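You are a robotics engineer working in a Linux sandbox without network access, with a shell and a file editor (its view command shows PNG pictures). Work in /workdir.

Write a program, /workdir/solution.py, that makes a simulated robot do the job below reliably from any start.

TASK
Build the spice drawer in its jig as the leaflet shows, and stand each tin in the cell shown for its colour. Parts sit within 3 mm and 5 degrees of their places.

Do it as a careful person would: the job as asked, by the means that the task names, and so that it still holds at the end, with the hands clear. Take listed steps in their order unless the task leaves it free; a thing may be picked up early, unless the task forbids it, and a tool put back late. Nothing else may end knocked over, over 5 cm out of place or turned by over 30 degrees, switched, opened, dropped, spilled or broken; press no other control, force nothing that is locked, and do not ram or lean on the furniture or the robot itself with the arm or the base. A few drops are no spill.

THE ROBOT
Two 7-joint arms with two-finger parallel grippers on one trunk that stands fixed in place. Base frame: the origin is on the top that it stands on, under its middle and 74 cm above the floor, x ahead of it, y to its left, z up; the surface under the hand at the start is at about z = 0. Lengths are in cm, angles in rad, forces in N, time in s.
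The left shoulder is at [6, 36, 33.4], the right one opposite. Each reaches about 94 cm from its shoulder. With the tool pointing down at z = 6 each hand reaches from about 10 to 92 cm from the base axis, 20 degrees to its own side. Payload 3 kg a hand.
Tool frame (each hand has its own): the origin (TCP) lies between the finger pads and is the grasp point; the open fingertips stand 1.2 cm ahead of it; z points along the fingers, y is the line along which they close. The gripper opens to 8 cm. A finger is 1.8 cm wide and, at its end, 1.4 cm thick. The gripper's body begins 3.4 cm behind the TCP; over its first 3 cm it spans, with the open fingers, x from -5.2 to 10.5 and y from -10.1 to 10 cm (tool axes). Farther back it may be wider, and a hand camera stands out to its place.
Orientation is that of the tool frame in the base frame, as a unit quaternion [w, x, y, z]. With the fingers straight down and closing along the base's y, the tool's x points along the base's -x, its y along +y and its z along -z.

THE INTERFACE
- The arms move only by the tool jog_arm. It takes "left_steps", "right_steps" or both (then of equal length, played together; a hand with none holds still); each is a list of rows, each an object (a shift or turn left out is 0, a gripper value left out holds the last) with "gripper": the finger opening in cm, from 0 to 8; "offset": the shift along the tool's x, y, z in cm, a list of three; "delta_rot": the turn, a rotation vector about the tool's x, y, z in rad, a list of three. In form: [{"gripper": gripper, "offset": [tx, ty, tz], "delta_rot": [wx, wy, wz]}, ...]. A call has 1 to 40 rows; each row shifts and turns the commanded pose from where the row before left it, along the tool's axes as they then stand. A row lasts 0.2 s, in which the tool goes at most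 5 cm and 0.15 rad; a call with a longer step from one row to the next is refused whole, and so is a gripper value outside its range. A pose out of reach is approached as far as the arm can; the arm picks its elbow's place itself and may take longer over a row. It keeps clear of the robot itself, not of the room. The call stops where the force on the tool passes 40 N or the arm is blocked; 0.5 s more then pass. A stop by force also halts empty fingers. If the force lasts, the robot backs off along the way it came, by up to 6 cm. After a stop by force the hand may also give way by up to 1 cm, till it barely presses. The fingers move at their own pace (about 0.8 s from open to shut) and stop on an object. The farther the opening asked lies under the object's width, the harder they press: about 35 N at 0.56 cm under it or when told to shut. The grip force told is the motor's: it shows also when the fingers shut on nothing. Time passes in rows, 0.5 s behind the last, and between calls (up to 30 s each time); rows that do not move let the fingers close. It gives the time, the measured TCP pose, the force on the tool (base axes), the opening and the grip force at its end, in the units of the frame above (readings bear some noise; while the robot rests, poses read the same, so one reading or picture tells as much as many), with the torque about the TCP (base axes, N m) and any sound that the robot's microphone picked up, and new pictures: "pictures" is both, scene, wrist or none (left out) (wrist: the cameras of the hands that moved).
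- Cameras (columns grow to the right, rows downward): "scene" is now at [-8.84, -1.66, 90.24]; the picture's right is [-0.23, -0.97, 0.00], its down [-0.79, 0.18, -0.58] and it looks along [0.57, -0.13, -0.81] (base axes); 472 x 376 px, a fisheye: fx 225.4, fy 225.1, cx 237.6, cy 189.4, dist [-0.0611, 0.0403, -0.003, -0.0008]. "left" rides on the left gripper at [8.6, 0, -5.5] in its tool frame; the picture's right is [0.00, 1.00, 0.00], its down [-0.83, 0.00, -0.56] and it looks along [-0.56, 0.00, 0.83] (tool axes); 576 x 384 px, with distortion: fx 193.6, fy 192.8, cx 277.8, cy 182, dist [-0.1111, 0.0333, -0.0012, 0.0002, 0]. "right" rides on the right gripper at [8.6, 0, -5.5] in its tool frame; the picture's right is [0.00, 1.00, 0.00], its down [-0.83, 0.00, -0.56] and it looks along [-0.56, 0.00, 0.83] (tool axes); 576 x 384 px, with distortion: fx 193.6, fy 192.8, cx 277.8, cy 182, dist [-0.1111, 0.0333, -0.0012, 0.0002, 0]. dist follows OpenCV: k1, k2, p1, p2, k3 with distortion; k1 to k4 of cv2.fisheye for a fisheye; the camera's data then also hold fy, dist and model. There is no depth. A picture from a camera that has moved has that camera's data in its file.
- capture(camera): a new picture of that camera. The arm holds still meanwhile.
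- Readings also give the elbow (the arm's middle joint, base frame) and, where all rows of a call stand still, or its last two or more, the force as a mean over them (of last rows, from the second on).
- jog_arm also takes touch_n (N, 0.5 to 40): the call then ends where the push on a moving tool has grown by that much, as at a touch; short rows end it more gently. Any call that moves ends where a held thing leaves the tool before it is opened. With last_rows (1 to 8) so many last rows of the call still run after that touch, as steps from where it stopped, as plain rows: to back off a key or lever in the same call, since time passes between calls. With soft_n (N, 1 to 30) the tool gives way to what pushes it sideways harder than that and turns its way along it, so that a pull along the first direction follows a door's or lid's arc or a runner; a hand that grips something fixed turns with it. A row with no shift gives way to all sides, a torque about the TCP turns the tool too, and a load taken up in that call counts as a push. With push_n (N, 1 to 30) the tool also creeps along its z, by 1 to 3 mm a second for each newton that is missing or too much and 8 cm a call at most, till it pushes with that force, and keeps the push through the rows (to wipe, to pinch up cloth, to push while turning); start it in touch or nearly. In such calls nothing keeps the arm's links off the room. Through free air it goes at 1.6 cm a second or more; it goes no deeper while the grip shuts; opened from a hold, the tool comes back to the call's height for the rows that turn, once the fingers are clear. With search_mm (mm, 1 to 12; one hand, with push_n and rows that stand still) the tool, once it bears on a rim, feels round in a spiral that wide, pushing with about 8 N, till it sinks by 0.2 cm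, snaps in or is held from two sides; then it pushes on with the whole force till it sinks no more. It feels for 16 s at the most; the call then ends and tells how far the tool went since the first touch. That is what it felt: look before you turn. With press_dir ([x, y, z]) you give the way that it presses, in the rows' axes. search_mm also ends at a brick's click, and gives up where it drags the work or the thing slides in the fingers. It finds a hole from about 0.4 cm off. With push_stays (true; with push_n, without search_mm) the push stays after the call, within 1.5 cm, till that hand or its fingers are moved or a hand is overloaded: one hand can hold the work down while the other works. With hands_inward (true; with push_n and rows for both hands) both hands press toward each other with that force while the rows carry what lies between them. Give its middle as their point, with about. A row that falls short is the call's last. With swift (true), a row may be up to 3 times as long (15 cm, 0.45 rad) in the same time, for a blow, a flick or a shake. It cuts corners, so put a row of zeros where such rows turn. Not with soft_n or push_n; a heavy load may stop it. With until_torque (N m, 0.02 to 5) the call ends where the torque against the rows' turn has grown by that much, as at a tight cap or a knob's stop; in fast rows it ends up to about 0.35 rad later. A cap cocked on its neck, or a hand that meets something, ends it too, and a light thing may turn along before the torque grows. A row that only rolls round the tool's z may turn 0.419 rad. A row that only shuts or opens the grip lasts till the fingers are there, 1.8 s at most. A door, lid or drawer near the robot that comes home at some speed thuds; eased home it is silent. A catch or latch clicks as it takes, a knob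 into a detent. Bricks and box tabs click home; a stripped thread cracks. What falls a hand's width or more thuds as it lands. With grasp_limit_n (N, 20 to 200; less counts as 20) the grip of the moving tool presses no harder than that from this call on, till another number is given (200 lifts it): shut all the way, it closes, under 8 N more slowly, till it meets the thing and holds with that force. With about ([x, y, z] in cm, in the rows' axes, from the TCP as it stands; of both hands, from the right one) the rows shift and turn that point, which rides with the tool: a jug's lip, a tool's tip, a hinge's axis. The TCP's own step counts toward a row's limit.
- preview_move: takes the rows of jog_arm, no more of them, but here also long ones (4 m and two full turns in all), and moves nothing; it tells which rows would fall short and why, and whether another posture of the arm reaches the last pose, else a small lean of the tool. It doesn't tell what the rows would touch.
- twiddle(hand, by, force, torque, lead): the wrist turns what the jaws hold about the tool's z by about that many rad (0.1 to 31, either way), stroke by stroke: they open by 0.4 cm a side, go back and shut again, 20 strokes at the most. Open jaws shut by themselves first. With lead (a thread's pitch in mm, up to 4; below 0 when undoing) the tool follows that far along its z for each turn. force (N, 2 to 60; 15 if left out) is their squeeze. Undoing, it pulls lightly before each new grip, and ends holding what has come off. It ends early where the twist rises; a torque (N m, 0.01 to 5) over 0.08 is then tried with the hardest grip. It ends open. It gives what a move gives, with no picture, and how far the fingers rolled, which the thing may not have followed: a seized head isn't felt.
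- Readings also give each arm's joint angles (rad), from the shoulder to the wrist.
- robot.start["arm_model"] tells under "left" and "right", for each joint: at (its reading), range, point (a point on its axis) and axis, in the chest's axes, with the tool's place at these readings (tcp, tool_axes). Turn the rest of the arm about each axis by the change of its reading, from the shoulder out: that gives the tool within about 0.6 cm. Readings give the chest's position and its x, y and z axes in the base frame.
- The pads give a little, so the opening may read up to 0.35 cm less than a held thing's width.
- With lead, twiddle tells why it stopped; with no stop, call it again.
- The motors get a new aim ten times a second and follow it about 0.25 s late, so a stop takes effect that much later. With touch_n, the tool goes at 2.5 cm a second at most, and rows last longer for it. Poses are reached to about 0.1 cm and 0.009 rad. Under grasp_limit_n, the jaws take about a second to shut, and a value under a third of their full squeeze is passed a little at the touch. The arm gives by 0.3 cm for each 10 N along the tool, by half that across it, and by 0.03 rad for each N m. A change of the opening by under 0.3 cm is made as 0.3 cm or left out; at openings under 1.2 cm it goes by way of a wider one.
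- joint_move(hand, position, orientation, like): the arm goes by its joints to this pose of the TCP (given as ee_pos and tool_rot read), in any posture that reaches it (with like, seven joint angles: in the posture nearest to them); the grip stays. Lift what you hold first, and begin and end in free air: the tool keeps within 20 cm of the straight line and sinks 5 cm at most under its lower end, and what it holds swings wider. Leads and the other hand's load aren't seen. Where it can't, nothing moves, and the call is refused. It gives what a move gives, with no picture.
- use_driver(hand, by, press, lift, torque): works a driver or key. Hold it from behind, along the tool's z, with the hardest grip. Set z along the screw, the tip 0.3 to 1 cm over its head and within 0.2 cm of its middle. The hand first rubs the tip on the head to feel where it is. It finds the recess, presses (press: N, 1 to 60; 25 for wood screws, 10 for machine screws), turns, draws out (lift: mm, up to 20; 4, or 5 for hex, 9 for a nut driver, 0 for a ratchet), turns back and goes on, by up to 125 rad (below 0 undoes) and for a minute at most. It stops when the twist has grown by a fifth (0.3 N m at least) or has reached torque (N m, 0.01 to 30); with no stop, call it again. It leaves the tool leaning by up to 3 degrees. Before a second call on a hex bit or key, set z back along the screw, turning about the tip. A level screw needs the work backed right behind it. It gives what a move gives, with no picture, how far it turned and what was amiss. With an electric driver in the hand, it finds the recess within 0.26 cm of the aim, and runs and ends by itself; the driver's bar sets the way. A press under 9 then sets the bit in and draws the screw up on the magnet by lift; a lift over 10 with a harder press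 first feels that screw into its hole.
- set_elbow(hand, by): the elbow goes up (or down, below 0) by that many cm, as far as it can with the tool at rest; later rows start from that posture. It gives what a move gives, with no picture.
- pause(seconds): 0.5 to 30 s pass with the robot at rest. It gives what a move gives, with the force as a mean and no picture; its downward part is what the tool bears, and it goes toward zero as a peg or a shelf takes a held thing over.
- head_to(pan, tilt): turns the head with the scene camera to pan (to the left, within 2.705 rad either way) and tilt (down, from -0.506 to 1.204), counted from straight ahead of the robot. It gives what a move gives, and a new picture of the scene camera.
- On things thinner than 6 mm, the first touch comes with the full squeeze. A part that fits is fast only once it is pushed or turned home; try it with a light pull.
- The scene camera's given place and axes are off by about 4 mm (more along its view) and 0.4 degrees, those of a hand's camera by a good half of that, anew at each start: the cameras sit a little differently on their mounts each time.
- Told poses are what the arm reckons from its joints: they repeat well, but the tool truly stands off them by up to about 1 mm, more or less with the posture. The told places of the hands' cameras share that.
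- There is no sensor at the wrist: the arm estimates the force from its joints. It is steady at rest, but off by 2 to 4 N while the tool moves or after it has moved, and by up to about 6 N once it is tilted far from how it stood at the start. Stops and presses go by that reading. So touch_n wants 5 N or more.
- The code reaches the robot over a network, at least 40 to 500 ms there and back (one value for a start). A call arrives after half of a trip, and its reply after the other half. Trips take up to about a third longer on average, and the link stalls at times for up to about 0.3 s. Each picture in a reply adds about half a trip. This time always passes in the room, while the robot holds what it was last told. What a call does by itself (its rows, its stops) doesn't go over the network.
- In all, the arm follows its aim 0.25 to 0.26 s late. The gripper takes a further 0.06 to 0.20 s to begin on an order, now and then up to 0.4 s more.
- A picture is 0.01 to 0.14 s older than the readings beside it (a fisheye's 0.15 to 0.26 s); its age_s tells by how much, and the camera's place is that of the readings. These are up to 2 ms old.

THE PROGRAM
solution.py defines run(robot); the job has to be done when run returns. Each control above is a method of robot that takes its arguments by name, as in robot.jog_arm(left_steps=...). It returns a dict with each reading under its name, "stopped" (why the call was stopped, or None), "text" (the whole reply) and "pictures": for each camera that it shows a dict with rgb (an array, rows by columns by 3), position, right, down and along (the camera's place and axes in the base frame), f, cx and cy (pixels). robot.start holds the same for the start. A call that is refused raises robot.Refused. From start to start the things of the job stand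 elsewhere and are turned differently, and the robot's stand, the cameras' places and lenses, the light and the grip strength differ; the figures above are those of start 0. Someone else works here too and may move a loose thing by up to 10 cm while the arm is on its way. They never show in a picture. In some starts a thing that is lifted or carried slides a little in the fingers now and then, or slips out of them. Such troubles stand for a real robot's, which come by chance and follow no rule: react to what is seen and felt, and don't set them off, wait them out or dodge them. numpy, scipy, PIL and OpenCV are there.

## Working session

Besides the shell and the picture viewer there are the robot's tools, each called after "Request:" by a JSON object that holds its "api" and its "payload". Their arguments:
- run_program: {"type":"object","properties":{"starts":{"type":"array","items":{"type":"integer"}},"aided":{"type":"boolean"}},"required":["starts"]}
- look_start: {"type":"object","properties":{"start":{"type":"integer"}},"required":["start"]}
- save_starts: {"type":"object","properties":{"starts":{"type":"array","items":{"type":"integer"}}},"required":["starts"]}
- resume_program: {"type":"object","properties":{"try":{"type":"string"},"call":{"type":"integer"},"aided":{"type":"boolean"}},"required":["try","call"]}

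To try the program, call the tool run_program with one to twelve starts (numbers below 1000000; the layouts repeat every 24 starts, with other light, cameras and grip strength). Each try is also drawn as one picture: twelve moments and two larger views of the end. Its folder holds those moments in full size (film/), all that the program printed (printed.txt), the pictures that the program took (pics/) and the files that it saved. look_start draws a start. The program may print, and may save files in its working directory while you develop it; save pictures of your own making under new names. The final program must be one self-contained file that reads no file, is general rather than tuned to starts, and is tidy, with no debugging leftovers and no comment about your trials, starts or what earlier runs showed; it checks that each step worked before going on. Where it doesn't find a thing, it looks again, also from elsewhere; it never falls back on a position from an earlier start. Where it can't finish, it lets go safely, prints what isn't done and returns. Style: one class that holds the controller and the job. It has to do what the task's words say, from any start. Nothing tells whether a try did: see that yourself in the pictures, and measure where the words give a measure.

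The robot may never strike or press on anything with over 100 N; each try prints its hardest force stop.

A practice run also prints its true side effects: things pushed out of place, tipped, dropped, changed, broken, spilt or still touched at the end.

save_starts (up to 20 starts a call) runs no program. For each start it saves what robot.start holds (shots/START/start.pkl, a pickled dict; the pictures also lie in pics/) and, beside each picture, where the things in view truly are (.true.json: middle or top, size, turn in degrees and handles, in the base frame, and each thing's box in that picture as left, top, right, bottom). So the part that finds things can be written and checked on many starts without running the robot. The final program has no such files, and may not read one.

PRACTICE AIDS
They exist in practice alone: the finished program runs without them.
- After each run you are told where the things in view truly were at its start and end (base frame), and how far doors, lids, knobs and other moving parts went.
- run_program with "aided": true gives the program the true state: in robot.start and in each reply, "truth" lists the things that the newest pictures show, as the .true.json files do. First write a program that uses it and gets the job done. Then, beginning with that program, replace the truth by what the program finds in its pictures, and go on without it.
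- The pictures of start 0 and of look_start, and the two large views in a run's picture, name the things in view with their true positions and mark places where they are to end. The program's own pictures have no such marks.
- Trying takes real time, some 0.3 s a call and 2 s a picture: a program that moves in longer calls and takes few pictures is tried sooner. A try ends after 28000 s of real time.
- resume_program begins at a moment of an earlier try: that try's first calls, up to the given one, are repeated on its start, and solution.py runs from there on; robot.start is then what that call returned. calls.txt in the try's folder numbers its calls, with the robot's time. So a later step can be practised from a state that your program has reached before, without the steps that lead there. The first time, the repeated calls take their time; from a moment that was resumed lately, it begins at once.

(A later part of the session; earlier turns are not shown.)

```bash
cd /workdir && ls && wc -l src/*.py && ps aux | grep -c harvest && ls tmp/h | wc -l && tail -3 tmp/o0 tmp/o1
```

```text
dev
mk.sh
pics
runs
shots
solution.py
src
start0
tmp
    53 src/a_head.py
   300 src/b_vision.py
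   120 src/c_kit.py
   119 src/d_tins.py
    30 src/e_leaflet.py
   129 src/f_arms.py
   215 src/f_fallen.py
   110 src/f_grips.py
   399 src/g_job.py
   275 src/h_boards.py
   248 src/i_tins.py
  1998 total
3
161tail: option used in invalid context -- 3
```

```bash
cd /workdir && cat src/a_head.py src/b_vision.py src/c_kit.py
```

```text
"""Build the spice drawer in its jig and stand the tins in their cells. Lengths in cm, angles in rad."""
import re
from itertools import islice, product, takewhile
from types import SimpleNamespace as Record

import cv2
import numpy as np
from scipy.ndimage import gaussian_filter, gaussian_filter1d, maximum_filter
from scipy.optimize import linear_sum_assignment
from scipy.spatial import cKDTree
from scipy.spatial.transform import Rotation


# ---------------------------------------------------------------- poses (4 x 4 matrices)

def pose(place=(0, 0, 0), turn=(0, 0, 0)):
    T = np.eye(4)
    T[:3, :3] = cv2.Rodrigues(np.array(turn, float))[0]
    T[:3, 3] = place
    return T


def inverse(T):
    S = np.eye(4)
    S[:3, :3] = T[:3, :3].T
    S[:3, 3] = -T[:3, :3].T @ T[:3, 3]
    return S


def carry(T, points):
    return np.asarray(points, float) @ T[:3, :3].T + T[:3, 3]


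def turn_of(T):
    return Rotation.from_matrix(T[:3, :3]).as_rotvec()


def yaw_of(T):
    return float(np.arctan2(-T[0, 1], T[1, 1]))


def wrap(angle):
    return (angle + np.pi) % (2 * np.pi) - np.pi


def downward(place=(0, 0, 0), yaw=0.0, pitch=0.0, roll=0.0):
    """Tool pose with the fingers down. A positive pitch tips them away from the camera's side, a roll to the left."""
    return pose(place, (0, 0, yaw)) @ pose(turn=(roll, 0, 0)) @ pose(turn=(0, np.pi - pitch, 0))


def shifted(T, by):
    return pose(by) @ T


# ---------------------------------------------------------------- shapes, and frames that carry them

def within(points, boxes):
    p = points[..., None, :]
    return ((p > boxes[:, :, 0]) & (p < boxes[:, :, 1])).all(-1).any(-1)


def merged_blocks(full, planes):
    """A few boxes that cover the full cells of a grid."""
    left, blocks = full.copy(), []
    while left.any():
        low = np.argwhere(left)[0]
        high = low + 1
        for a in range(3):
            while high[a] < full.shape[a] and full[tuple(map(slice, low, high + np.eye(3, dtype=int)[a]))].all():
                high[a] += 1
        left[tuple(map(slice, low, high))] = False
        blocks.append([(planes[a][low[a]], planes[a][high[a]]) for a in range(3)])
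    return np.array(blocks)


def make_shape(solids, cuts=(), vague=(), spacing=0.2):
    """Boxes (x0, x1, y0, y1, z0, z1) less some cuts: the solid blocks, and points along the edges.

    Tiny edges, and those inside the vague boxes, are only roughly known and are left out."""
    solids, cuts, vague = (np.sort(np.array(b, float).reshape(-1, 3, 2)) for b in (solids, cuts, vague))
    planes = [np.unique(np.r_[solids, cuts][:, a].round(3)) for a in range(3)]
    centres = np.stack(np.meshgrid(*[(p[1:] + p[:-1]) / 2 for p in planes], indexing='ij'), -1)
    full = within(centres, solids) & ~within(centres, cuts)
    points, axes, lines = [], [], []
    for a in range(3):
        b, c = (a + 1) % 3, (a + 2) % 3
        cells = np.pad(full, 1).transpose(a, b, c)[1:-1]
        corner = cells[:, 1:, 1:] ^ cells[:, :-1, 1:] ^ cells[:, 1:, :-1] ^ cells[:, :-1, :-1]
        for j, k in zip(*np.nonzero(corner.any(0))):
            for low, high in planes[a][np.flatnonzero(np.diff(np.r_[0, corner[:, j, k], 0]))].reshape(-1, 2):
                p = np.empty((max(3, int((high - low) / spacing) - 1), 3))
                p[:, a] = np.linspace(low, high, len(p) + 2)[1:-1]
                p[:, b], p[:, c] = planes[b][j], planes[c][k]
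                p = p[~within(p, vague) & (high - low > 0.2)]
                points.append(p)
                axes.append(np.tile(np.eye(3)[a], (len(p), 1)))
                lines.append(np.full(len(p), len(lines)))
    points, axes, lines = map(np.concatenate, (points, axes, lines))
    return Record(blocks=merged_blocks(full, planes), points=points, axes=axes, lines=lines)


def crosswise(shape):
    """The shape without the edges that run along its x."""
    keep = np.abs(shape.axes[:, 0]) < 0.9
    return Record(blocks=shape.blocks, points=shape.points[keep], axes=shape.axes[keep], lines=shape.lines[keep])


def make_play(sigma=0.0):
    """How far a frame stands off its supposed pose (shift, turn), and how far it may."""
    return Record(off=np.zeros(6), sigma=np.zeros(6) + sigma)


def make_frame(local, parent=None, play=None, shape=None):
    return Record(local=local, parent=parent, play=play or make_play(), shape=shape)


def relative(frame):
    return frame.local @ pose(frame.play.off[:3], frame.play.off[3:])


def world(frame):
    return world(frame.parent) @ relative(frame) if frame.parent else relative(frame)


def rebase(frame, sigma=None):
    """Take the frame's present pose as its supposed one."""
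    frame.local, frame.play.off = relative(frame), np.zeros(6)
    if sigma is not None:
        frame.play.sigma = np.zeros(6) + sigma


def chain(frame):
    return [frame] + chain(frame.parent) if frame else []


def meets(body, eye, points):
    """On the way from the eye (0) to each point (1) and on: where the body is met."""
    back = inverse(world(body))
    eye = carry(back, eye)
    rates, first = 1 / ((carry(back, points) - eye).T.copy() + 1e-9), np.full(len(points), np.inf)
    for low, high in (body.shape.blocks + [0.01, -0.01] - eye[:, None]).transpose(0, 2, 1)[..., None]:
        a, b = low * rates, high * rates
        enter, leave = np.minimum(a, b).max(0), np.maximum(a, b).min(0)
        first = np.where((enter < leave) & (leave > 0) & (enter < first), enter, first)
    return first


# ---------------------------------------------------------------- pictures

def told_pose(picture):
    T = pose(picture['position'])
    T[:3, :3] = Rotation.from_matrix(np.c_[picture['right'], picture['down'], picture['along']]).as_matrix()
    return T


def make_view(picture, camera, tool=None):
    """A picture with its camera's frame, the bodies to match in it, and the screens that only stand in the way."""
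    return Record(rgb=picture['rgb'].astype(np.float32), camera=camera, tool=tool, bodies=[],
                  screens=[tool] if tool else [], fisheye=picture.get('model') == 'fisheye',
                  focal=np.array([picture['f'], picture.get('fy', picture['f'])]),
                  centre=np.array([picture['cx'], picture['cy']]), dist=np.array(picture['dist'], float))


def eye_of(view):
    return world(view.camera)[:3, 3]


def project(view, points):
    x, y, z = np.moveaxis(carry(inverse(world(view.camera)), points), -1, 0)
    if view.fisheye:
        r = np.hypot(x, y) + 1e-9
        angle = np.minimum(np.arctan2(r, z), 1.5)
        gain = angle * np.polyval(np.r_[view.dist[::-1], 1], angle ** 2) / r
        return np.stack([x * gain, y * gain], -1) * view.focal + view.centre
    k1, k2, p1, p2, k3 = view.dist
    z = np.maximum(z, 0.2 * np.hypot(x, y) + 1e-6)
    x, y = x / z, y / z
    r2 = x * x + y * y
    gain = 1 + r2 * (k1 + r2 * (k2 + r2 * k3))
    return np.stack([x * gain + 2 * p1 * x * y + p2 * (r2 + 2 * x * x),
                     y * gain + 2 * p2 * x * y + p1 * (r2 + 2 * y * y)], -1) * view.focal + view.centre


def sample(image, pixels):
    """The image's values at an array of pixel places."""
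    flat = pixels.reshape(-1, 2).astype(np.float32)
    grid = np.pad(flat, ((0, 1024 - len(flat) % 1024), (0, 0))).reshape(-1, 1024, 2)
    values = cv2.remap(image, grid, None, cv2.INTER_LINEAR, borderMode=cv2.BORDER_REPLICATE)
    return values.reshape(-1, image.shape[2])[:len(flat)].reshape(*pixels.shape[:-1], image.shape[2])


def in_picture(view, pixels):
    inside = ((pixels > 4) & (pixels < np.array(view.rgb.shape[1::-1]) - 5)).all(-1)
    if view.fisheye:
        inside &= np.linalg.norm((pixels - view.centre) / view.focal, axis=-1) < 0.98
    return inside


def sees(view, points):
    seen, eye = in_picture(view, project(view, points)), eye_of(view)
    for body in view.bodies + view.screens:
        seen[seen] = meets(body, eye, points[seen]) >= 1
    return seen


def edge_normals(view, points, axes):
    """Where edge points lie in the picture, and the direction across the edge there."""
    pixels = project(view, points)
    along = project(view, points + 0.01 * axes) - pixels
    along /= np.linalg.norm(along, axis=-1, keepdims=True) + 1e-12
    return pixels, along[..., ::-1] * [1, -1]


def visible_edges(view, gap=2.5, pitch=5):
    """For each body the edge points in sight that no like edge runs close to: points, directions, line numbers."""
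    found = []
    for body in view.bodies:
        T = world(body)
        points, axes = carry(T, body.shape.points), body.shape.axes @ T[:3, :3].T
        rays = points - eye_of(view)
        broadside = np.abs((rays * axes).sum(1)) < 0.96 * np.linalg.norm(rays, axis=1)
        index = np.flatnonzero(sees(view, points) & broadside)
        found.append((index, *edge_normals(view, points[index], axes[index])))
    pixels, normals = (np.concatenate([f[i] for f in found]) for i in (1, 2))
    i, j = cKDTree(pixels).query_pairs(gap + 2.5, output_type='ndarray').T
    apart = np.abs(((pixels[j] - pixels[i]) * normals[i]).sum(1))
    close = (apart > 0.7) & (apart < gap) & (np.abs((normals[i] * normals[j]).sum(1)) > 0.9)
    alone = ~np.isin(np.arange(len(pixels)), np.r_[i[close], j[close]])
    edges = []
    for body, (index, pixels, _) in zip(view.bodies, found):
        keep, alone = alone[:len(index)], alone[len(index):]
        cells = np.c_[body.shape.lines[index], pixels // pitch][keep]
        index = index[keep][np.unique(cells, axis=0, return_index=True)[1]]
        edges.append((body.shape.points[index], body.shape.axes[index], body.shape.lines[index]))
    return edges


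def snap(view, pixels, normals, reach):
    """The offset along each normal to the likeliest colour step, and how far to trust it (0 to 1)."""
    steps = np.arange(-reach - 3, reach + 3.01, 0.5)
    normals = normals[:, None, None]
    across = pixels[:, None, None] + normals * steps[:, None, None]
    strip = sample(view.rgb, across + normals[..., ::-1] * [1, -1] * np.array([[-1.5], [0], [1.5]])).mean(2)
    slope = 2 * np.linalg.norm(gaussian_filter1d(strip, 1.6, axis=1, order=1, mode='nearest'), axis=-1)
    clear = slope / (0.025 * strip.mean((1, 2)) + 1.5)[:, None]
    peak = (slope >= np.roll(slope, 1, 1)) & (slope >= np.roll(slope, -1, 1)) & (np.abs(steps) <= reach)
    best = (peak * np.sqrt(clear) * np.exp(-(steps / reach) ** 2)).argmax(1).clip(1, len(steps) - 2)
    row = np.arange(len(pixels))
    before, top, after = (slope[row, best + k] for k in (-1, 0, 1))
    offset = steps[best] + 0.25 * ((after - before) / np.maximum(2 * top - before - after, 1e-6)).clip(-1, 1)
    return offset, peak[row, best] * ((clear[row, best] - 0.6) / 2).clip(0, 1)


def slopes_of(view, blur):
    """The picture's colour gradients, in units of what just shows as an edge."""
    image = cv2.GaussianBlur(view.rgb, (0, 0), blur)
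    unit = (0.025 * cv2.GaussianBlur(image.mean(-1), (0, 0), 3) + 1.5)[..., None] * 8 / max(blur, 1)
    return [cv2.Sobel(image, cv2.CV_32F, a, 1 - a) / unit for a in (1, 0)]


def support(view, points, axes, slopes):
    """For each edge point whether the picture shows an edge there that runs its way (1) or across it (-1)."""
    pixels, normals = edge_normals(view, points, axes)
    du, dv = (sample(s, pixels) for s in slopes)
    across = np.linalg.norm(du * normals[..., :1] + dv * normals[..., 1:], axis=-1)
    along = np.linalg.norm(du * normals[..., 1:] - dv * normals[..., :1], axis=-1)
    return in_picture(view, pixels) * (across - along) / (np.hypot(across, along) + 1)


def grid(*ranges):
    return np.stack(np.meshgrid(*ranges, indexing='ij'), -1).reshape(-1, len(ranges)).astype(float)


def span(half, step):
    return np.arange(-round(half / step), round(half / step) + 1) * step


def search(views, body, offsets, blur=1.3, handle=None, sigma=1000.0):
    """Move the body, by its own frame or one that carries it, by that one of the offsets (shift, turn) at which its
    edges show best. Offsets beyond sigma need clear evidence."""
    handle = handle or body
    T, turns = world(handle), Rotation.from_rotvec(offsets[:, 3:]).as_matrix().transpose(0, 2, 1)
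    inner, total = inverse(T) @ world(body), -0.4 * np.log1p(((offsets / sigma) ** 2).sum(1))
    for view in views:
        points, axes, lines = next(e for b, e in zip(view.bodies, visible_edges(view, 1, 7)) if b is body)
        points, axes, slopes = carry(inner, points), axes @ inner[:3, :3].T, slopes_of(view, blur)
        for part in np.array_split(np.arange(len(offsets)), 1 + len(offsets) * len(points) // 300000):
            total[part] += support(view, carry(T, points @ turns[part] + offsets[part, None, :3]),
                                   axes @ turns[part] @ T[:3, :3].T, slopes) @ np.bincount(lines)[lines] ** -0.5
    best = offsets[total.argmax()]
    rebase(handle)
    handle.local = handle.local @ pose(best[:3], best[3:])
    return total.max()


def fit(views, plays, reaches=(4, 3, 2)):
    """Adjust the plays till the bodies' edges lie on those in the views. Leaves each body's share of found edges."""
    plays = list({id(play): play for play in plays}.values())
    slots = {id(play): slice(6 * k, 6 * k + 6) for k, play in enumerate(plays)}
    prior = np.concatenate([np.maximum(play.sigma, 1e-6) for play in plays]) ** -2.0
    for reach in reaches:
        matches = []
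        for view in views:
            for body, (points, axes, lines) in zip(view.bodies, visible_edges(view)):
                body.hits = []
                if len(points):
                    T = world(body)
                    pixels, normals = edge_normals(view, carry(T, points), axes @ T[:3, :3].T)
                    offset, trust = snap(view, pixels, normals, reach)
                    crowd = 1 + np.bincount(lines)[lines] / 6
                    matches.append((view, body, points, pixels + normals * offset[:, None], normals, trust, crowd))
        for last in (False, False, True):
            H, g = np.diag(prior), -prior * np.concatenate([play.off for play in plays])
            for view, body, points, goals, normals, trust, crowd in matches:
                points = carry(world(body), points)
                pixels = project(view, points)
                miss = ((goals - pixels) * normals).sum(1)
                rate = ((project(view, points + 0.001 * np.eye(3)[:, None]) - pixels) * normals).sum(-1).T / 0.001
                J = np.zeros((len(points), len(prior)))
                for sign, frames in ((1, chain(body)), (-1, chain(view.camera))):
                    for frame in (f for f in frames if id(f.play) in slots):
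                        T = world(frame)
                        J[:, slots[id(frame.play)]] += sign * np.c_[
                            rate @ T[:3, :3] @ pose(turn=-frame.play.off[3:])[:3, :3],
                            np.cross(points - T[:3, 3], rate) @ T[:3, :3]]
                weight = 2 * trust / crowd / (1 + (miss / (0.35 * reach)) ** 2)
                H += J.T @ (J * weight[:, None])
                g += J.T @ (weight * miss)
                if last:
                    body.hits.extend((np.abs(miss) < 1.2) & (trust > 0.15))
            step = np.linalg.solve(H, g)
            for play in plays:
                play.off += step[slots[id(play)]]
    spread = np.sqrt(np.diag(np.linalg.inv(H)))
    for play in plays:
        play.error = spread[slots[id(play)]]


def found_share(*bodies):
    hits = [hit for body in bodies for hit in body.hits]
    return sum(hits) / max(len(hits), 15)


def edge_merit(views):
    """How well the edges of the views' bodies show, from 0 to 1."""
    shown = []
    for view in views:
        for body, (points, axes, _) in zip(view.bodies, visible_edges(view, 1, 3)):
            if len(points):
                T = world(body)
                offset, trust = snap(view, *edge_normals(view, carry(T, points), axes @ T[:3, :3].T), 3)
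                shown.extend(np.sqrt(trust) * np.exp(-offset ** 2))
    return sum(shown) / (len(shown) + 8 * len(views))

# ---------------------------------------------------------------- the kit
# The jig's frame lies on the table under the middle of the drawer front's inner face, x towards the back.
# A board's frame lies in the middle of its lower edge, x along it.

STRAIGHT_IN = [(0, -0.25, 0), (0, -1.25, 0)]
ONE_END_FIRST = [(-0.25, 0.05, 0.012), (-0.25, -0.35, 0.025), (0.12, -0.35, 0.025), (0.12, -0.75, 0), (0, -1.25, 0)]


def mirrored(*boxes):
    return list(boxes) + [(x0, x1, -y1, -y0, z0, z1) for x0, x1, y0, y1, z0, z1 in boxes]


def notches(places, y0, y1, z0, z1, half=0.35):
    return [(x - half, x + half, y0, y1, z0, z1) for x in places]


def divider_shape(half, slots, chamfered, mouth):
    """A divider whose top is chamfered to that distance on both sides of some places."""
    return make_shape([(-half, half, -0.3, 0.3, 0, 3.6)], slots + notches(chamfered, -0.3, 0.3, 3.45, 3.6, mouth),
                      vague=notches(np.add.outer(chamfered, (-mouth, mouth)).ravel(), -1, 1, 3.4, 3.5, 0.05))


def side_shape(inner):
    return make_shape([(-9.6, 10.4, -0.6, 0.6, 0, 5.2), (-10.4, -9.6, -0.3, 0.3, 0, 5.2)],
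                      notches((-4.3, 1.7, 8), 0, 0.6 * inner, 0, 5.2),
                      vague=[(7.4, 8.6, -1, 1, -1, 6), (-11, -9.61, -1, 1, -1, 6)])


def joined(a, b):
    return Record(lines=np.r_[a.lines, b.lines + a.lines.max() + 1],
                  **{key: np.r_[getattr(a, key), getattr(b, key)] for key in ('blocks', 'points', 'axes')})


def make_board(name, shape, racked, place, yaw=0.0, grip=0.0, entries=((6.0, 0),), way_in=STRAIGHT_IN, drop=0.0, twin=None):
    """A board with its places in rack and drawer, and how it is handled.

    grip: where along it the fingers go. entries: the heights of its foot at which it meets slots, each with a shift
    along it that keeps its shoulder free. way_in: its shifts along and down, and its tilts, from just over a slot on.
    drop: how far over the floor the hand must leave it to stay off the drawer's front. twin: an axis about which it
    may be turned round."""
    low, high = shape.blocks[:, :, 0].min(0), shape.blocks[:, :, 1].max(0)
    middle = pose((0, 0, high[2] / 2))
    twins = [pose()] + ([middle @ pose(turn=np.pi * np.array(twin)) @ inverse(middle)] if twin else [])
    return Record(name=name, shape=shape, half=high[0], thick=high[1] - low[1], height=high[2], twins=twins,
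                  racked=pose((*racked, RACK_FLOOR)), seated=pose((*place, FLOOR), (0, 0, yaw)),
                  grip=grip, entries=entries, way_in=way_in, drop=drop,
                  lane=None, marks=None, tries=0, tried=[], frame=None, lost=None, steps=0, astray=False, done=False)


def make_boards():
    """The boards in the order of the leaflet."""
    side = dict(grip=-1.0, entries=((FRONT_TOP, 0.25), (3.7, -0.02)))
    across, short = dict(yaw=-np.pi / 2, way_in=ONE_END_FIRST), dict(grip=2.15, entries=((6.0, -0.1), (2.6, 0)))
    return [make_board('left side', LEFT_SIDE, (7.1, 21.5), (9.6, 15.3), **side),
            make_board('right side', RIGHT_SIDE, (7.1, 25.2), (9.6, -15.3), **side),
            make_board('back', BACK, (7.5, 28.9), (17.6, 0), twin=(0, 1, 0), **across),
            make_board('rear long divider', LONG, (7.5, 32.6), (11.3, 0), twin=(0, 0, 1), **across),
            make_board('front long divider', LONG, (7.5, 36.3), (5.3, 0), twin=(0, 0, 1), drop=1.3, **across)] + [
        make_board(f'short divider {k + 1}', SHORT, racked, (10.65, 6 * k - 9), **short)
        for k, racked in enumerate([(15.9, 40), (15.9, 43.7), (-1, 40), (-1, 43.7)])]


FLOOR, RACK_FLOOR, FRONT_TOP = 0.8, 0.6, 8.2
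SLOTS = (-9, -3, 3, 9)
DRAWER = joined(make_shape([(0, 18.25, -15.9, 15.9, 0, FLOOR), (-1.6, 0, -17.5, 17.5, 0, FRONT_TOP)],
                           mirrored((-0.83, 0, 14.95, 15.65, FLOOR, FRONT_TOP))),
                make_shape([(-2.07, -1.6, -17.5, 17.5, 0, FRONT_TOP)]))
RACK = make_shape([(-8.4, 23.2, y, y + 0.8, 0, 1.8) for k, half in enumerate([0.7] * 3 + [0.4] * 4)
                   for y in 21.5 + 3.7 * k + np.array([half, -half - 0.8])] + [(-8.4, 23.2, 20, 44.9, 0, RACK_FLOOR)],
                  vague=[(-9, 24, 19, 46, -1, 1.7)], spacing=0.7)
FITTINGS = make_shape([(-5.5, -2.07, -2, 2, 2, 6)] + mirrored((18.1, 21.5, 13.6, 17.2, 0, 3.6)), spacing=50)
FRONT = make_shape([(-1.62, 0.02, -17.52, 17.52, FLOOR, FRONT_TOP + 0.02)], spacing=50)
MAST = [(-4.5, 4.5, -2, 2, 0, 7), (-2, 2, -4.5, 4.5, 0, 7), (-3.5, 3.5, -3.5, 3.5, 0, 7), (-7, 7, -3, 3, 7, 10.5)]
TRUNK = make_shape(MAST + [(-5, 2, -2, 2, 10, 22)] + mirrored((-1, 13, 29, 43, 0, 22)), spacing=50)
LEFT_SIDE, RIGHT_SIDE = side_shape(-1), side_shape(1)
BACK = make_shape([(-14.7, 14.7, -0.6, 0.6, 0, 5.2), (-15.25, 15.25, -0.3, 0.3, 0, 5.2)],
                  notches(SLOTS, -0.6, -0.05, 0, 5.2),
                  vague=[(14.6, 16, -1, 1, -1, 6), (-16, -14.6, -1, 1, -1, 6)])
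LONG = divider_shape(15.23, notches(SLOTS, -0.3, 0.3, 1.77, 3.6), SLOTS, 0.5)
SHORT = divider_shape(6.7, notches((-5.35, 0.65), -0.3, 0.3, 0, 1.83), (-6.7, 6.7), 0.15)


def gripper_shape(opening):
    """What of the hand shows in its own camera, a little enlarged, in the tool's frame."""
    half = opening / 2
    return make_shape([(-3.4, 3.4, -10.2, 10.2, -9, -3.3)] + mirrored(
        (-1.1, 1.1, half - 0.02, half + 1.6, -1.2, 1.4), (-1.25, 1.25, half + 0.2, half + 2.3, -2.2, -1.2),
        (-1.25, 1.25, half + 0.2, half + 2.9, -3.3, -2.2)), spacing=50)


def colour_steps(view, points):
    """The colour steps along rows of points in the tool's frame, each scaled to under 1."""
    image = np.log(cv2.GaussianBlur(view.rgb, (0, 0), 0.8) + 12)
    steps = 30 * np.diff(sample(image, project(view, carry(world(view.tool), points))), axis=-2)
    return steps / (np.linalg.norm(steps, axis=-1, keepdims=True) + 1)


def top_marks(board, view):
    """How the top of a held board shows in the hand's camera, along two rows."""
    ends = carry(relative(board.frame), grid((-board.half - 0.15, board.half + 0.15), [0], [board.height]))
    eye, top = relative(view.camera)[:3, 3], ends[:, 2].mean()
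    xs = eye[0] - (top - eye[2]) * np.tan(np.arange(-0.15, 1.27, 0.005))
    xs = xs[(xs > ends[:, 0].min()) & (xs < ends[:, 0].max())]
    points = np.array([grid(xs, [side * board.thick], [top]) for side in (-0.3, 0.3)])
    return Record(points=points, steps=colour_steps(view, points), slid=0.0)


def slip_of(marks, view):
    """How a board has moved in the fingers since its marks were noted: along, down, and in tilt."""
    slips = grid(span(0.5, 0.05), span(0.7, 0.1) + 0.4, span(0.24, 0.01))
    x, y, z = np.moveaxis(marks.points, -1, 0)
    scores = -0.03 * np.log1p(((slips / (0.1, 0.05, 0.02)) ** 2).sum(1))
    for part in np.array_split(np.arange(len(slips)), 20):
        along, down, tilt = slips[part].T[:, :, None, None]
        c, s = np.cos(tilt), np.sin(tilt)
        steps = colour_steps(view, np.stack([along + c * x + s * z, y + 0 * c, down + c * z - s * x], -1))
        scores[part] += (steps * marks.steps).sum(-1).clip(0).sum((1, 2)) / (marks.steps ** 2).sum()
    return slips[scores.argmax()]
```

```bash
cd /workdir && cat src/d_tins.py src/e_leaflet.py src/f_arms.py
```

```text
# ---------------------------------------------------------------- tins

TIN_TOP, TIN_RADIUS, CAP_RADIUS = 6.9, 2.3, 1.9


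def ring(radius, z, angles):
    return np.c_[radius * np.cos(angles), radius * np.sin(angles), np.full(len(angles), z)]


def tin_shape(step, *arcs):
    """The edges that a tin shows to an eye in the direction of its x: its outline, and arcs (radius, height, middle,
    half angle) of its rims."""
    points, axes = [], []
    for radius, z, middle, half in arcs:
        for angles in np.array_split(middle + span(half, step / radius), round(half * 1.3)):
            points.append(ring(radius, z, angles))
            axes.append(ring(1, 0, angles + np.pi / 2))
    for radius, z, half in ((TIN_RADIUS, 2.5, 1.9), (CAP_RADIUS, 6.05, 0.5)):
        for y in (-radius, radius):
            points.append(grid([0], [y], z + span(half, step)))
            axes.append(np.tile([0, 0, 1.0], (len(points[-1]), 1)))
    blocks = [[(-r * a, r * a), (-r * b, r * b), (0.05, top)] for r, top in ((TIN_RADIUS, 4.7), (CAP_RADIUS, 6.85))
              for a, b in ((0.88, 0.35), (0.35, 0.88), (0.67, 0.67))]
    lines = np.repeat(np.arange(len(points)), [len(p) for p in points])
    return Record(points=np.concatenate(points), axes=np.concatenate(axes), lines=lines, blocks=np.array(blocks))


TIN, ROUGH_TIN = (tin_shape(step, (1.87, TIN_TOP, 0, 3.1), (TIN_RADIUS, 0, 0, 1)) for step in (0.2, 0.9))
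NEAR_TIN = tin_shape(0.2, (1.87, 6.8, np.pi, 2))
FALLEN_TIN = tin_shape(0.2, (1.85, 6.85, 0, 3.1), (2.25, 0.05, 0, 3.1))
TIN_SURFACE = np.concatenate([ring(radius, z, span(3, 0.3)) for radius, z in (
    (1, 0), (TIN_RADIUS, 0), (TIN_RADIUS, 1.2), (TIN_RADIUS, 2.4), (TIN_RADIUS, 3.6), (TIN_RADIUS, 4.8),
    (CAP_RADIUS, 6), (CAP_RADIUS, TIN_TOP), (0.8, TIN_TOP))])


def make_tin(name, cell):
    """A tin with its cell, its colours as seen so far, and the grips that were tried on it where it stands."""
    return Record(name=name, shape=TIN, height=TIN_TOP, cell=cell, colours=np.zeros((0, 3)), hold=None, tried=[],
                  frame=None, lost=None, steps=0, done=False)


def stands(T):
    return T[2, 2] > 0.99


def tidied(T):
    """A tin's measured pose with its y level, and set upright and on the table or the drawer's floor if it nearly is."""
    x, y, z = T[:3, 2]
    if stands(T):
        foot = carry(T, (0, 0, TIN_TOP / 2)) - (0, 0, TIN_TOP / 2)
        return pose((*foot[:2], next((level for level in (0, FLOOR) if abs(foot[2] - level) < 0.4), foot[2])))
    return pose(T[:3, 3], (0, 0, np.arctan2(y, x))) @ pose(turn=(0, np.arccos(z) if z > -0.99 else np.pi, 0))


def facing(view, tin, shape=TIN):
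    """The tin as a body for this view."""
    x, y, _ = carry(inverse(world(tin)), eye_of(view))
    return make_frame(pose(turn=(0, 0, np.arctan2(y, x))), tin, shape=shape)


def turned_to(eye, feet, vectors):
    """Vectors of the tin's shape, turned as the eye sees them on a tin at each of these feet."""
    way = eye[:2] - feet[:, :2]
    c, s = (way / np.linalg.norm(way, axis=1, keepdims=True).clip(1e-6)).T[:, :, None]
    x, y, z = vectors.T
    return np.stack([c * x - s * y, s * x + c * y, z + 0 * c], -1)


def tin_scores(view, feet):
    """How well a tin standing at each foot point would suit the picture; nan where its cap is out of sight."""
    eye, slopes = eye_of(view), slopes_of(view, 1.0)
    seen = np.flatnonzero(np.all([sees(view, feet + p) for p in ring(2, TIN_TOP, np.arange(4) * np.pi / 2)], 0))
    scores = np.full(len(feet), np.nan)
    rim = ROUGH_TIN.points[:, 2] == TIN_TOP
    for part in np.array_split(seen, 1 + len(seen) // 8000):
        points = turned_to(eye, feet[part], ROUGH_TIN.points) + feet[part, None]
        shown = support(view, points, turned_to(eye, feet[part], ROUGH_TIN.axes), slopes)
        slant = (np.linalg.norm(eye[:2] - feet[part, :2], axis=1) / (eye[2] - 3) * 1.5).clip(0, 1) / 2
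        scores[part] = shown[:, rim].mean(1) * (1 - slant) + shown[:, ~rim].mean(1) * slant
    return scores


def tin_map(views, xs, ys):
    """A grid of foot points, and how well a tin at each would suit all these views."""
    feet = grid(xs, ys, [0])
    scores = np.array([tin_scores(view, feet) for view in views]).reshape(len(views), len(xs), len(ys))
    seen = ~np.isnan(scores)
    scores = maximum_filter(np.nan_to_num(scores), (1, 3, 3))
    return feet, cv2.GaussianBlur(((scores * seen).sum(0) + 0.15) / (seen.sum(0) + 1), (0, 0), 0.7).ravel()


def peaks(feet, scores, count):
    """The best few foot points, no two closer than tins can stand, with their scores."""
    scores, found = scores.copy(), []
    for _ in range(count):
        found.append((feet[scores.argmax()], scores.max()))
        scores[np.linalg.norm(feet - found[-1][0], axis=1) < 4.4] = -1
    return found


def colours_on(view, tin, heights):
    """The colours that show on a tin's cap, and at these heights on its side."""
    angles = span(0.8, 0.1)
    points = carry(world(facing(view, tin)), np.concatenate(
        [ring(TIN_RADIUS + 0.05, z, angles) for z in heights] + [ring(CAP_RADIUS + 0.05, 6.1, angles)]))
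    return sample(view.rgb, project(view, points[sees(view, points)]))


def tin_colour(view, tin):
    """The median colour of the unlabelled bands of a tin's side, or nan where too little of them shows."""
    colours = colours_on(view, tin, (0.6, 3.9, 4.2))
    return np.median(colours, 0) if len(colours) > 25 else np.full(3, np.nan)


def note_colours(view, tin):
    points = carry(world(tin.frame), ring(1.4, TIN_TOP, span(3, 0.2)))
    tin.colours = np.r_[tin.colours, colours_on(view, tin.frame, (0.6, 1.4, 2.2, 3, 3.8, 4.3)),
                        sample(view.rgb, project(view, points[sees(view, points)]))]


# ---------------------------------------------------------------- the leaflet
# It leans back behind the jig. Its last panel shows the drawer from above, a coloured disc in each cell.

PAGE = make_shape([(0, 0.2, -21.1, 21.1, 0.35, 30.9)], spacing=0.5)
PAGE_LEAN = 0.52
PANEL = np.array([0, -10.1, 5.2])
CELLS = [(x, y) for x in (14.3, 8.3) for y in (12, 6, 0, -6, -12)]


def disc_colours(view, page):
    """The colour that the panel shows in each cell, sampled where the grid of discs is most colourful."""
    discs = PANEL + [(0, 0.273 * y, 0.28 * (x - 8.4)) for x, y in CELLS]
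    spots = grid([0], span(0.9, 0.06), span(1.1, 0.06))[:, None, None] + discs[:, None] + ring(0.3, 0, range(6))[:, ::-1]
    colours = sample(view.rgb, project(view, carry(world(page), spots))).mean(2)
    logs = np.log(colours + 12)
    return colours[(logs - logs.mean(2, keepdims=True)).var(1).sum(1).argmax()]


def tints(colours):
    """From the colours of some things in some views (nan if unseen): their tints, free of each view's cast."""
    logs = np.log(np.array(colours, float) + 12)
    casts = np.zeros((len(logs), 1, 3))
    for _ in range(10):
        own = np.nanmean(logs - casts, 0)
        casts = np.nanmean(logs - own, 1, keepdims=True)
    own -= own.mean(0)
    light = own.mean(1, keepdims=True)
    return np.c_[(own - light) / (np.std(own - light) + 0.01), 0.5 * light / (np.std(light) + 0.1)]


# ---------------------------------------------------------------- arms, and ways for them

CRUISE, WRIST, FOREARM_BERTH = 17.0, (0, 0, -20.7), 14.0
MOUNT_ERROR = (0.17, 0.17, 0.17, 0.003, 0.003, 0.003)
ARM_ERROR = (0.05, 0.05, 0.05, 0.0015, 0.0015, 0.0015)
ARM_JITTER = (0.01, 0.01, 0.01, 0.0004, 0.0004, 0.0004)


def make_hand(start, name):
    model, tool = start['arm_model'][name], pose(start[name + '_ee_pos'])
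    tool[:3, :3] = Rotation.from_matrix(np.transpose(model['tool_axes'])).as_matrix()
    told = inverse(tool) @ told_pose(start['pictures'][name])
    return Record(name=name, side=1 if name == 'left' else -1, load=None, parked=False, rolled=False, trail=[],
                  told=told, mount=make_frame(told, play=make_play(MOUNT_ERROR)), posture=start[name + '_joint angles'],
                  shoulder=np.add(model['point'][0], start['chest position'])[:2])


def hand_room(opening):
    """The boxes that a hand and its wrist fill, in the tool's frame."""
    half = opening / 2
    body = [(-3.2, 3.2, -10.3, 10.3, -16, -3.4), (-5.4, 10.8, -2.2, 2.2, -11, -4), (-5.5, 5.5, -5.5, 5.5, -28, -11)]
    fingers = mirrored((-0.9, 0.9, half, half + 1.5, -1.2, 1.2), (-1.1, 1.1, half, half + 2.8, -3.4, -1.2))
    return np.reshape(body + fingers, (-1, 3, 2))


def bounds(points):
    return np.c_[points.min(0), points.max(0)]


def surface(blocks, spacing=1.5):
    """Points all over the tops and sides of some boxes."""
    clouds = []
    for block in blocks:
        points = grid(*[np.linspace(low, high, int((high - low) / spacing) + 2) for low, high in block])
        clouds.append(points[(points == block[:, 1]).any(1) | (points[:, :2] == block[:2, 0]).any(1)])
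    return np.concatenate(clouds)


def column(foot, top, radius):
    return np.concatenate([ring(radius, 0, span(3, 0.4)) + centre for centre in np.linspace(foot, top, 12)])


def gap_to(cloud, room, T):
    """The gap between a cloud of points and the boxes of a room at that pose."""
    points = carry(inverse(T), cloud).T.copy()
    outside = (np.maximum(np.maximum(box[:, :1] - points, points - box[:, 1:]), 0) for box in room)
    return np.sqrt(min((part ** 2).sum(0).min(initial=1e4) for part in outside))


def clearance(cloud, room, T):
    """The same, or the gap to the table if that is less."""
    above = T[2, 3] + (room * T[2, :3, None]).min(2).sum(1).min()
    return min(above, gap_to(cloud, room, T)) if above > 0 else above


def polar(hand, T):
    """A tool pose about the hand's shoulder: radius, bearing, height, yaw off the bearing, pitch, roll."""
    x, y = T[:2, 3] - hand.shoulder
    bearing, middle = np.arctan2(y, x), -hand.side * np.pi / 4
    return np.array([np.hypot(x, y), bearing, T[2, 3], middle + wrap(yaw_of(T) - bearing - middle),
                     np.arctan2(-T[2, 0], -T[2, 2]), np.arcsin(T[2, 1].clip(-1, 1))])


def from_polar(hand, radius, bearing, z, yaw=0.0, pitch=0.0, roll=0.0):
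    x, y = hand.shoulder + radius * np.array([np.cos(bearing), np.sin(bearing)])
    return downward((x, y, z), yaw + bearing, pitch, roll)


def strain(hand, T):
    """How awkward a pose is, by the wrist's place and twist: 0 at ease, about 1 at the arm's limits."""
    wrist, twist = carry(T, WRIST), abs(polar(hand, T)[3] * hand.side + 0.5)
    own = np.linalg.norm(wrist - (*hand.shoulder, 33.4))
    other, mast = (np.linalg.norm(wrist[:2] - place) for place in (hand.shoulder * (1, -1), 0))
    return twist / 20 + max((35 - own) / 9, (own - 70) / 9, (33 - other) / 13, (17 - mast) / 7, (3 - wrist[0]) / 6,
                            (twist - 1.7) / 1.1, 0)


def sweep(hand, stops):
    """Closely spaced poses through some polar ones."""
    poses = []
    for a, b in zip(stops, stops[1:]):
        count = int(np.ceil(np.linalg.norm((b - a) / (4, 4 / max(a[0], b[0]), 4, 0.13, 0.13, 0.13))))
        poses += [from_polar(hand, *stop) for stop in np.linspace(a, b, count + 1)[1:]]
    return poses


def porch(hand, stop):
    """For a polar pose between the two arms' feet or near the other arm's: the one in front of the robot by which it
    is entered and left."""
    T = from_polar(hand, *stop)
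    x, y, _ = T[:3, 3]
    if x < 20 and abs(y) < 30:
        return polar(hand, shifted(T, (28 - x, np.clip(y, -10, 10) - y, 0)))
    return polar(hand, shifted(T, (36 - x, 6 * hand.side, 0))) if x < 32 and y * hand.side < -16 else stop


def ways(hand, start, goal, room, cloud, height=CRUISE):
    """Ways up, around the shoulder and down again on which the room stays clear of the cloud."""
    a, b = polar(hand, start), polar(hand, goal)
    for z, radius in product((height, height + 8, 40), (None, 48, 36, 60)):
        over_a, over_b = (np.r_[p[:2], max(p[2], z), p[3:]] for p in (a, b))
        out_a, out_b = (porch(hand, p) for p in (over_a, over_b)) if apart(start, goal)[0] > 6 else (over_a, over_b)
        inner = [np.r_[radius, p[1:4], 0, 0] for p in (out_a, out_b) if radius]
        across = sweep(hand, [over_a, out_a, *inner, out_b, over_b])
        down = sweep(hand, [over_b, b])[:-1] + [goal]
        margin = min([1.2] + [clearance(cloud, room, T) - 0.1 for T in across[:1] + across[-1:]])
        if margin > 0 and all(clearance(cloud, room, T) > gap for part, gap in ((down, 0), (across, margin)) for T in part):
            yield sweep(hand, [a, over_a]) + across + down


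def rows_through(poses, step=4.5, turn=0.14):
    """The rows of jog_arm that lead from the first pose through the others, each making up for the last's rounding."""
    rows, reached = [], poses[0]
    for a, b in zip(poses, poses[1:]):
        change = inverse(a) @ b
        shift, spin = change[:3, 3], turn_of(change)
        count = int(max(np.linalg.norm(shift) / step, np.linalg.norm(spin) / turn)) + 1
        for part in np.linspace(0, 1, count + 1)[1:]:
            change = inverse(reached) @ a @ pose(part * shift, part * spin)
            rows.append({'offset': change[:3, 3].round(2).tolist(), 'delta_rot': turn_of(change).round(3).tolist()})
            reached = reached @ pose(*rows[-1].values())
    return rows


def apart(A, B):
    """How far two poses differ: in place, and in turn."""
    return np.linalg.norm(A[:3, 3] - B[:3, 3]), np.linalg.norm(turn_of(inverse(A) @ B))
```

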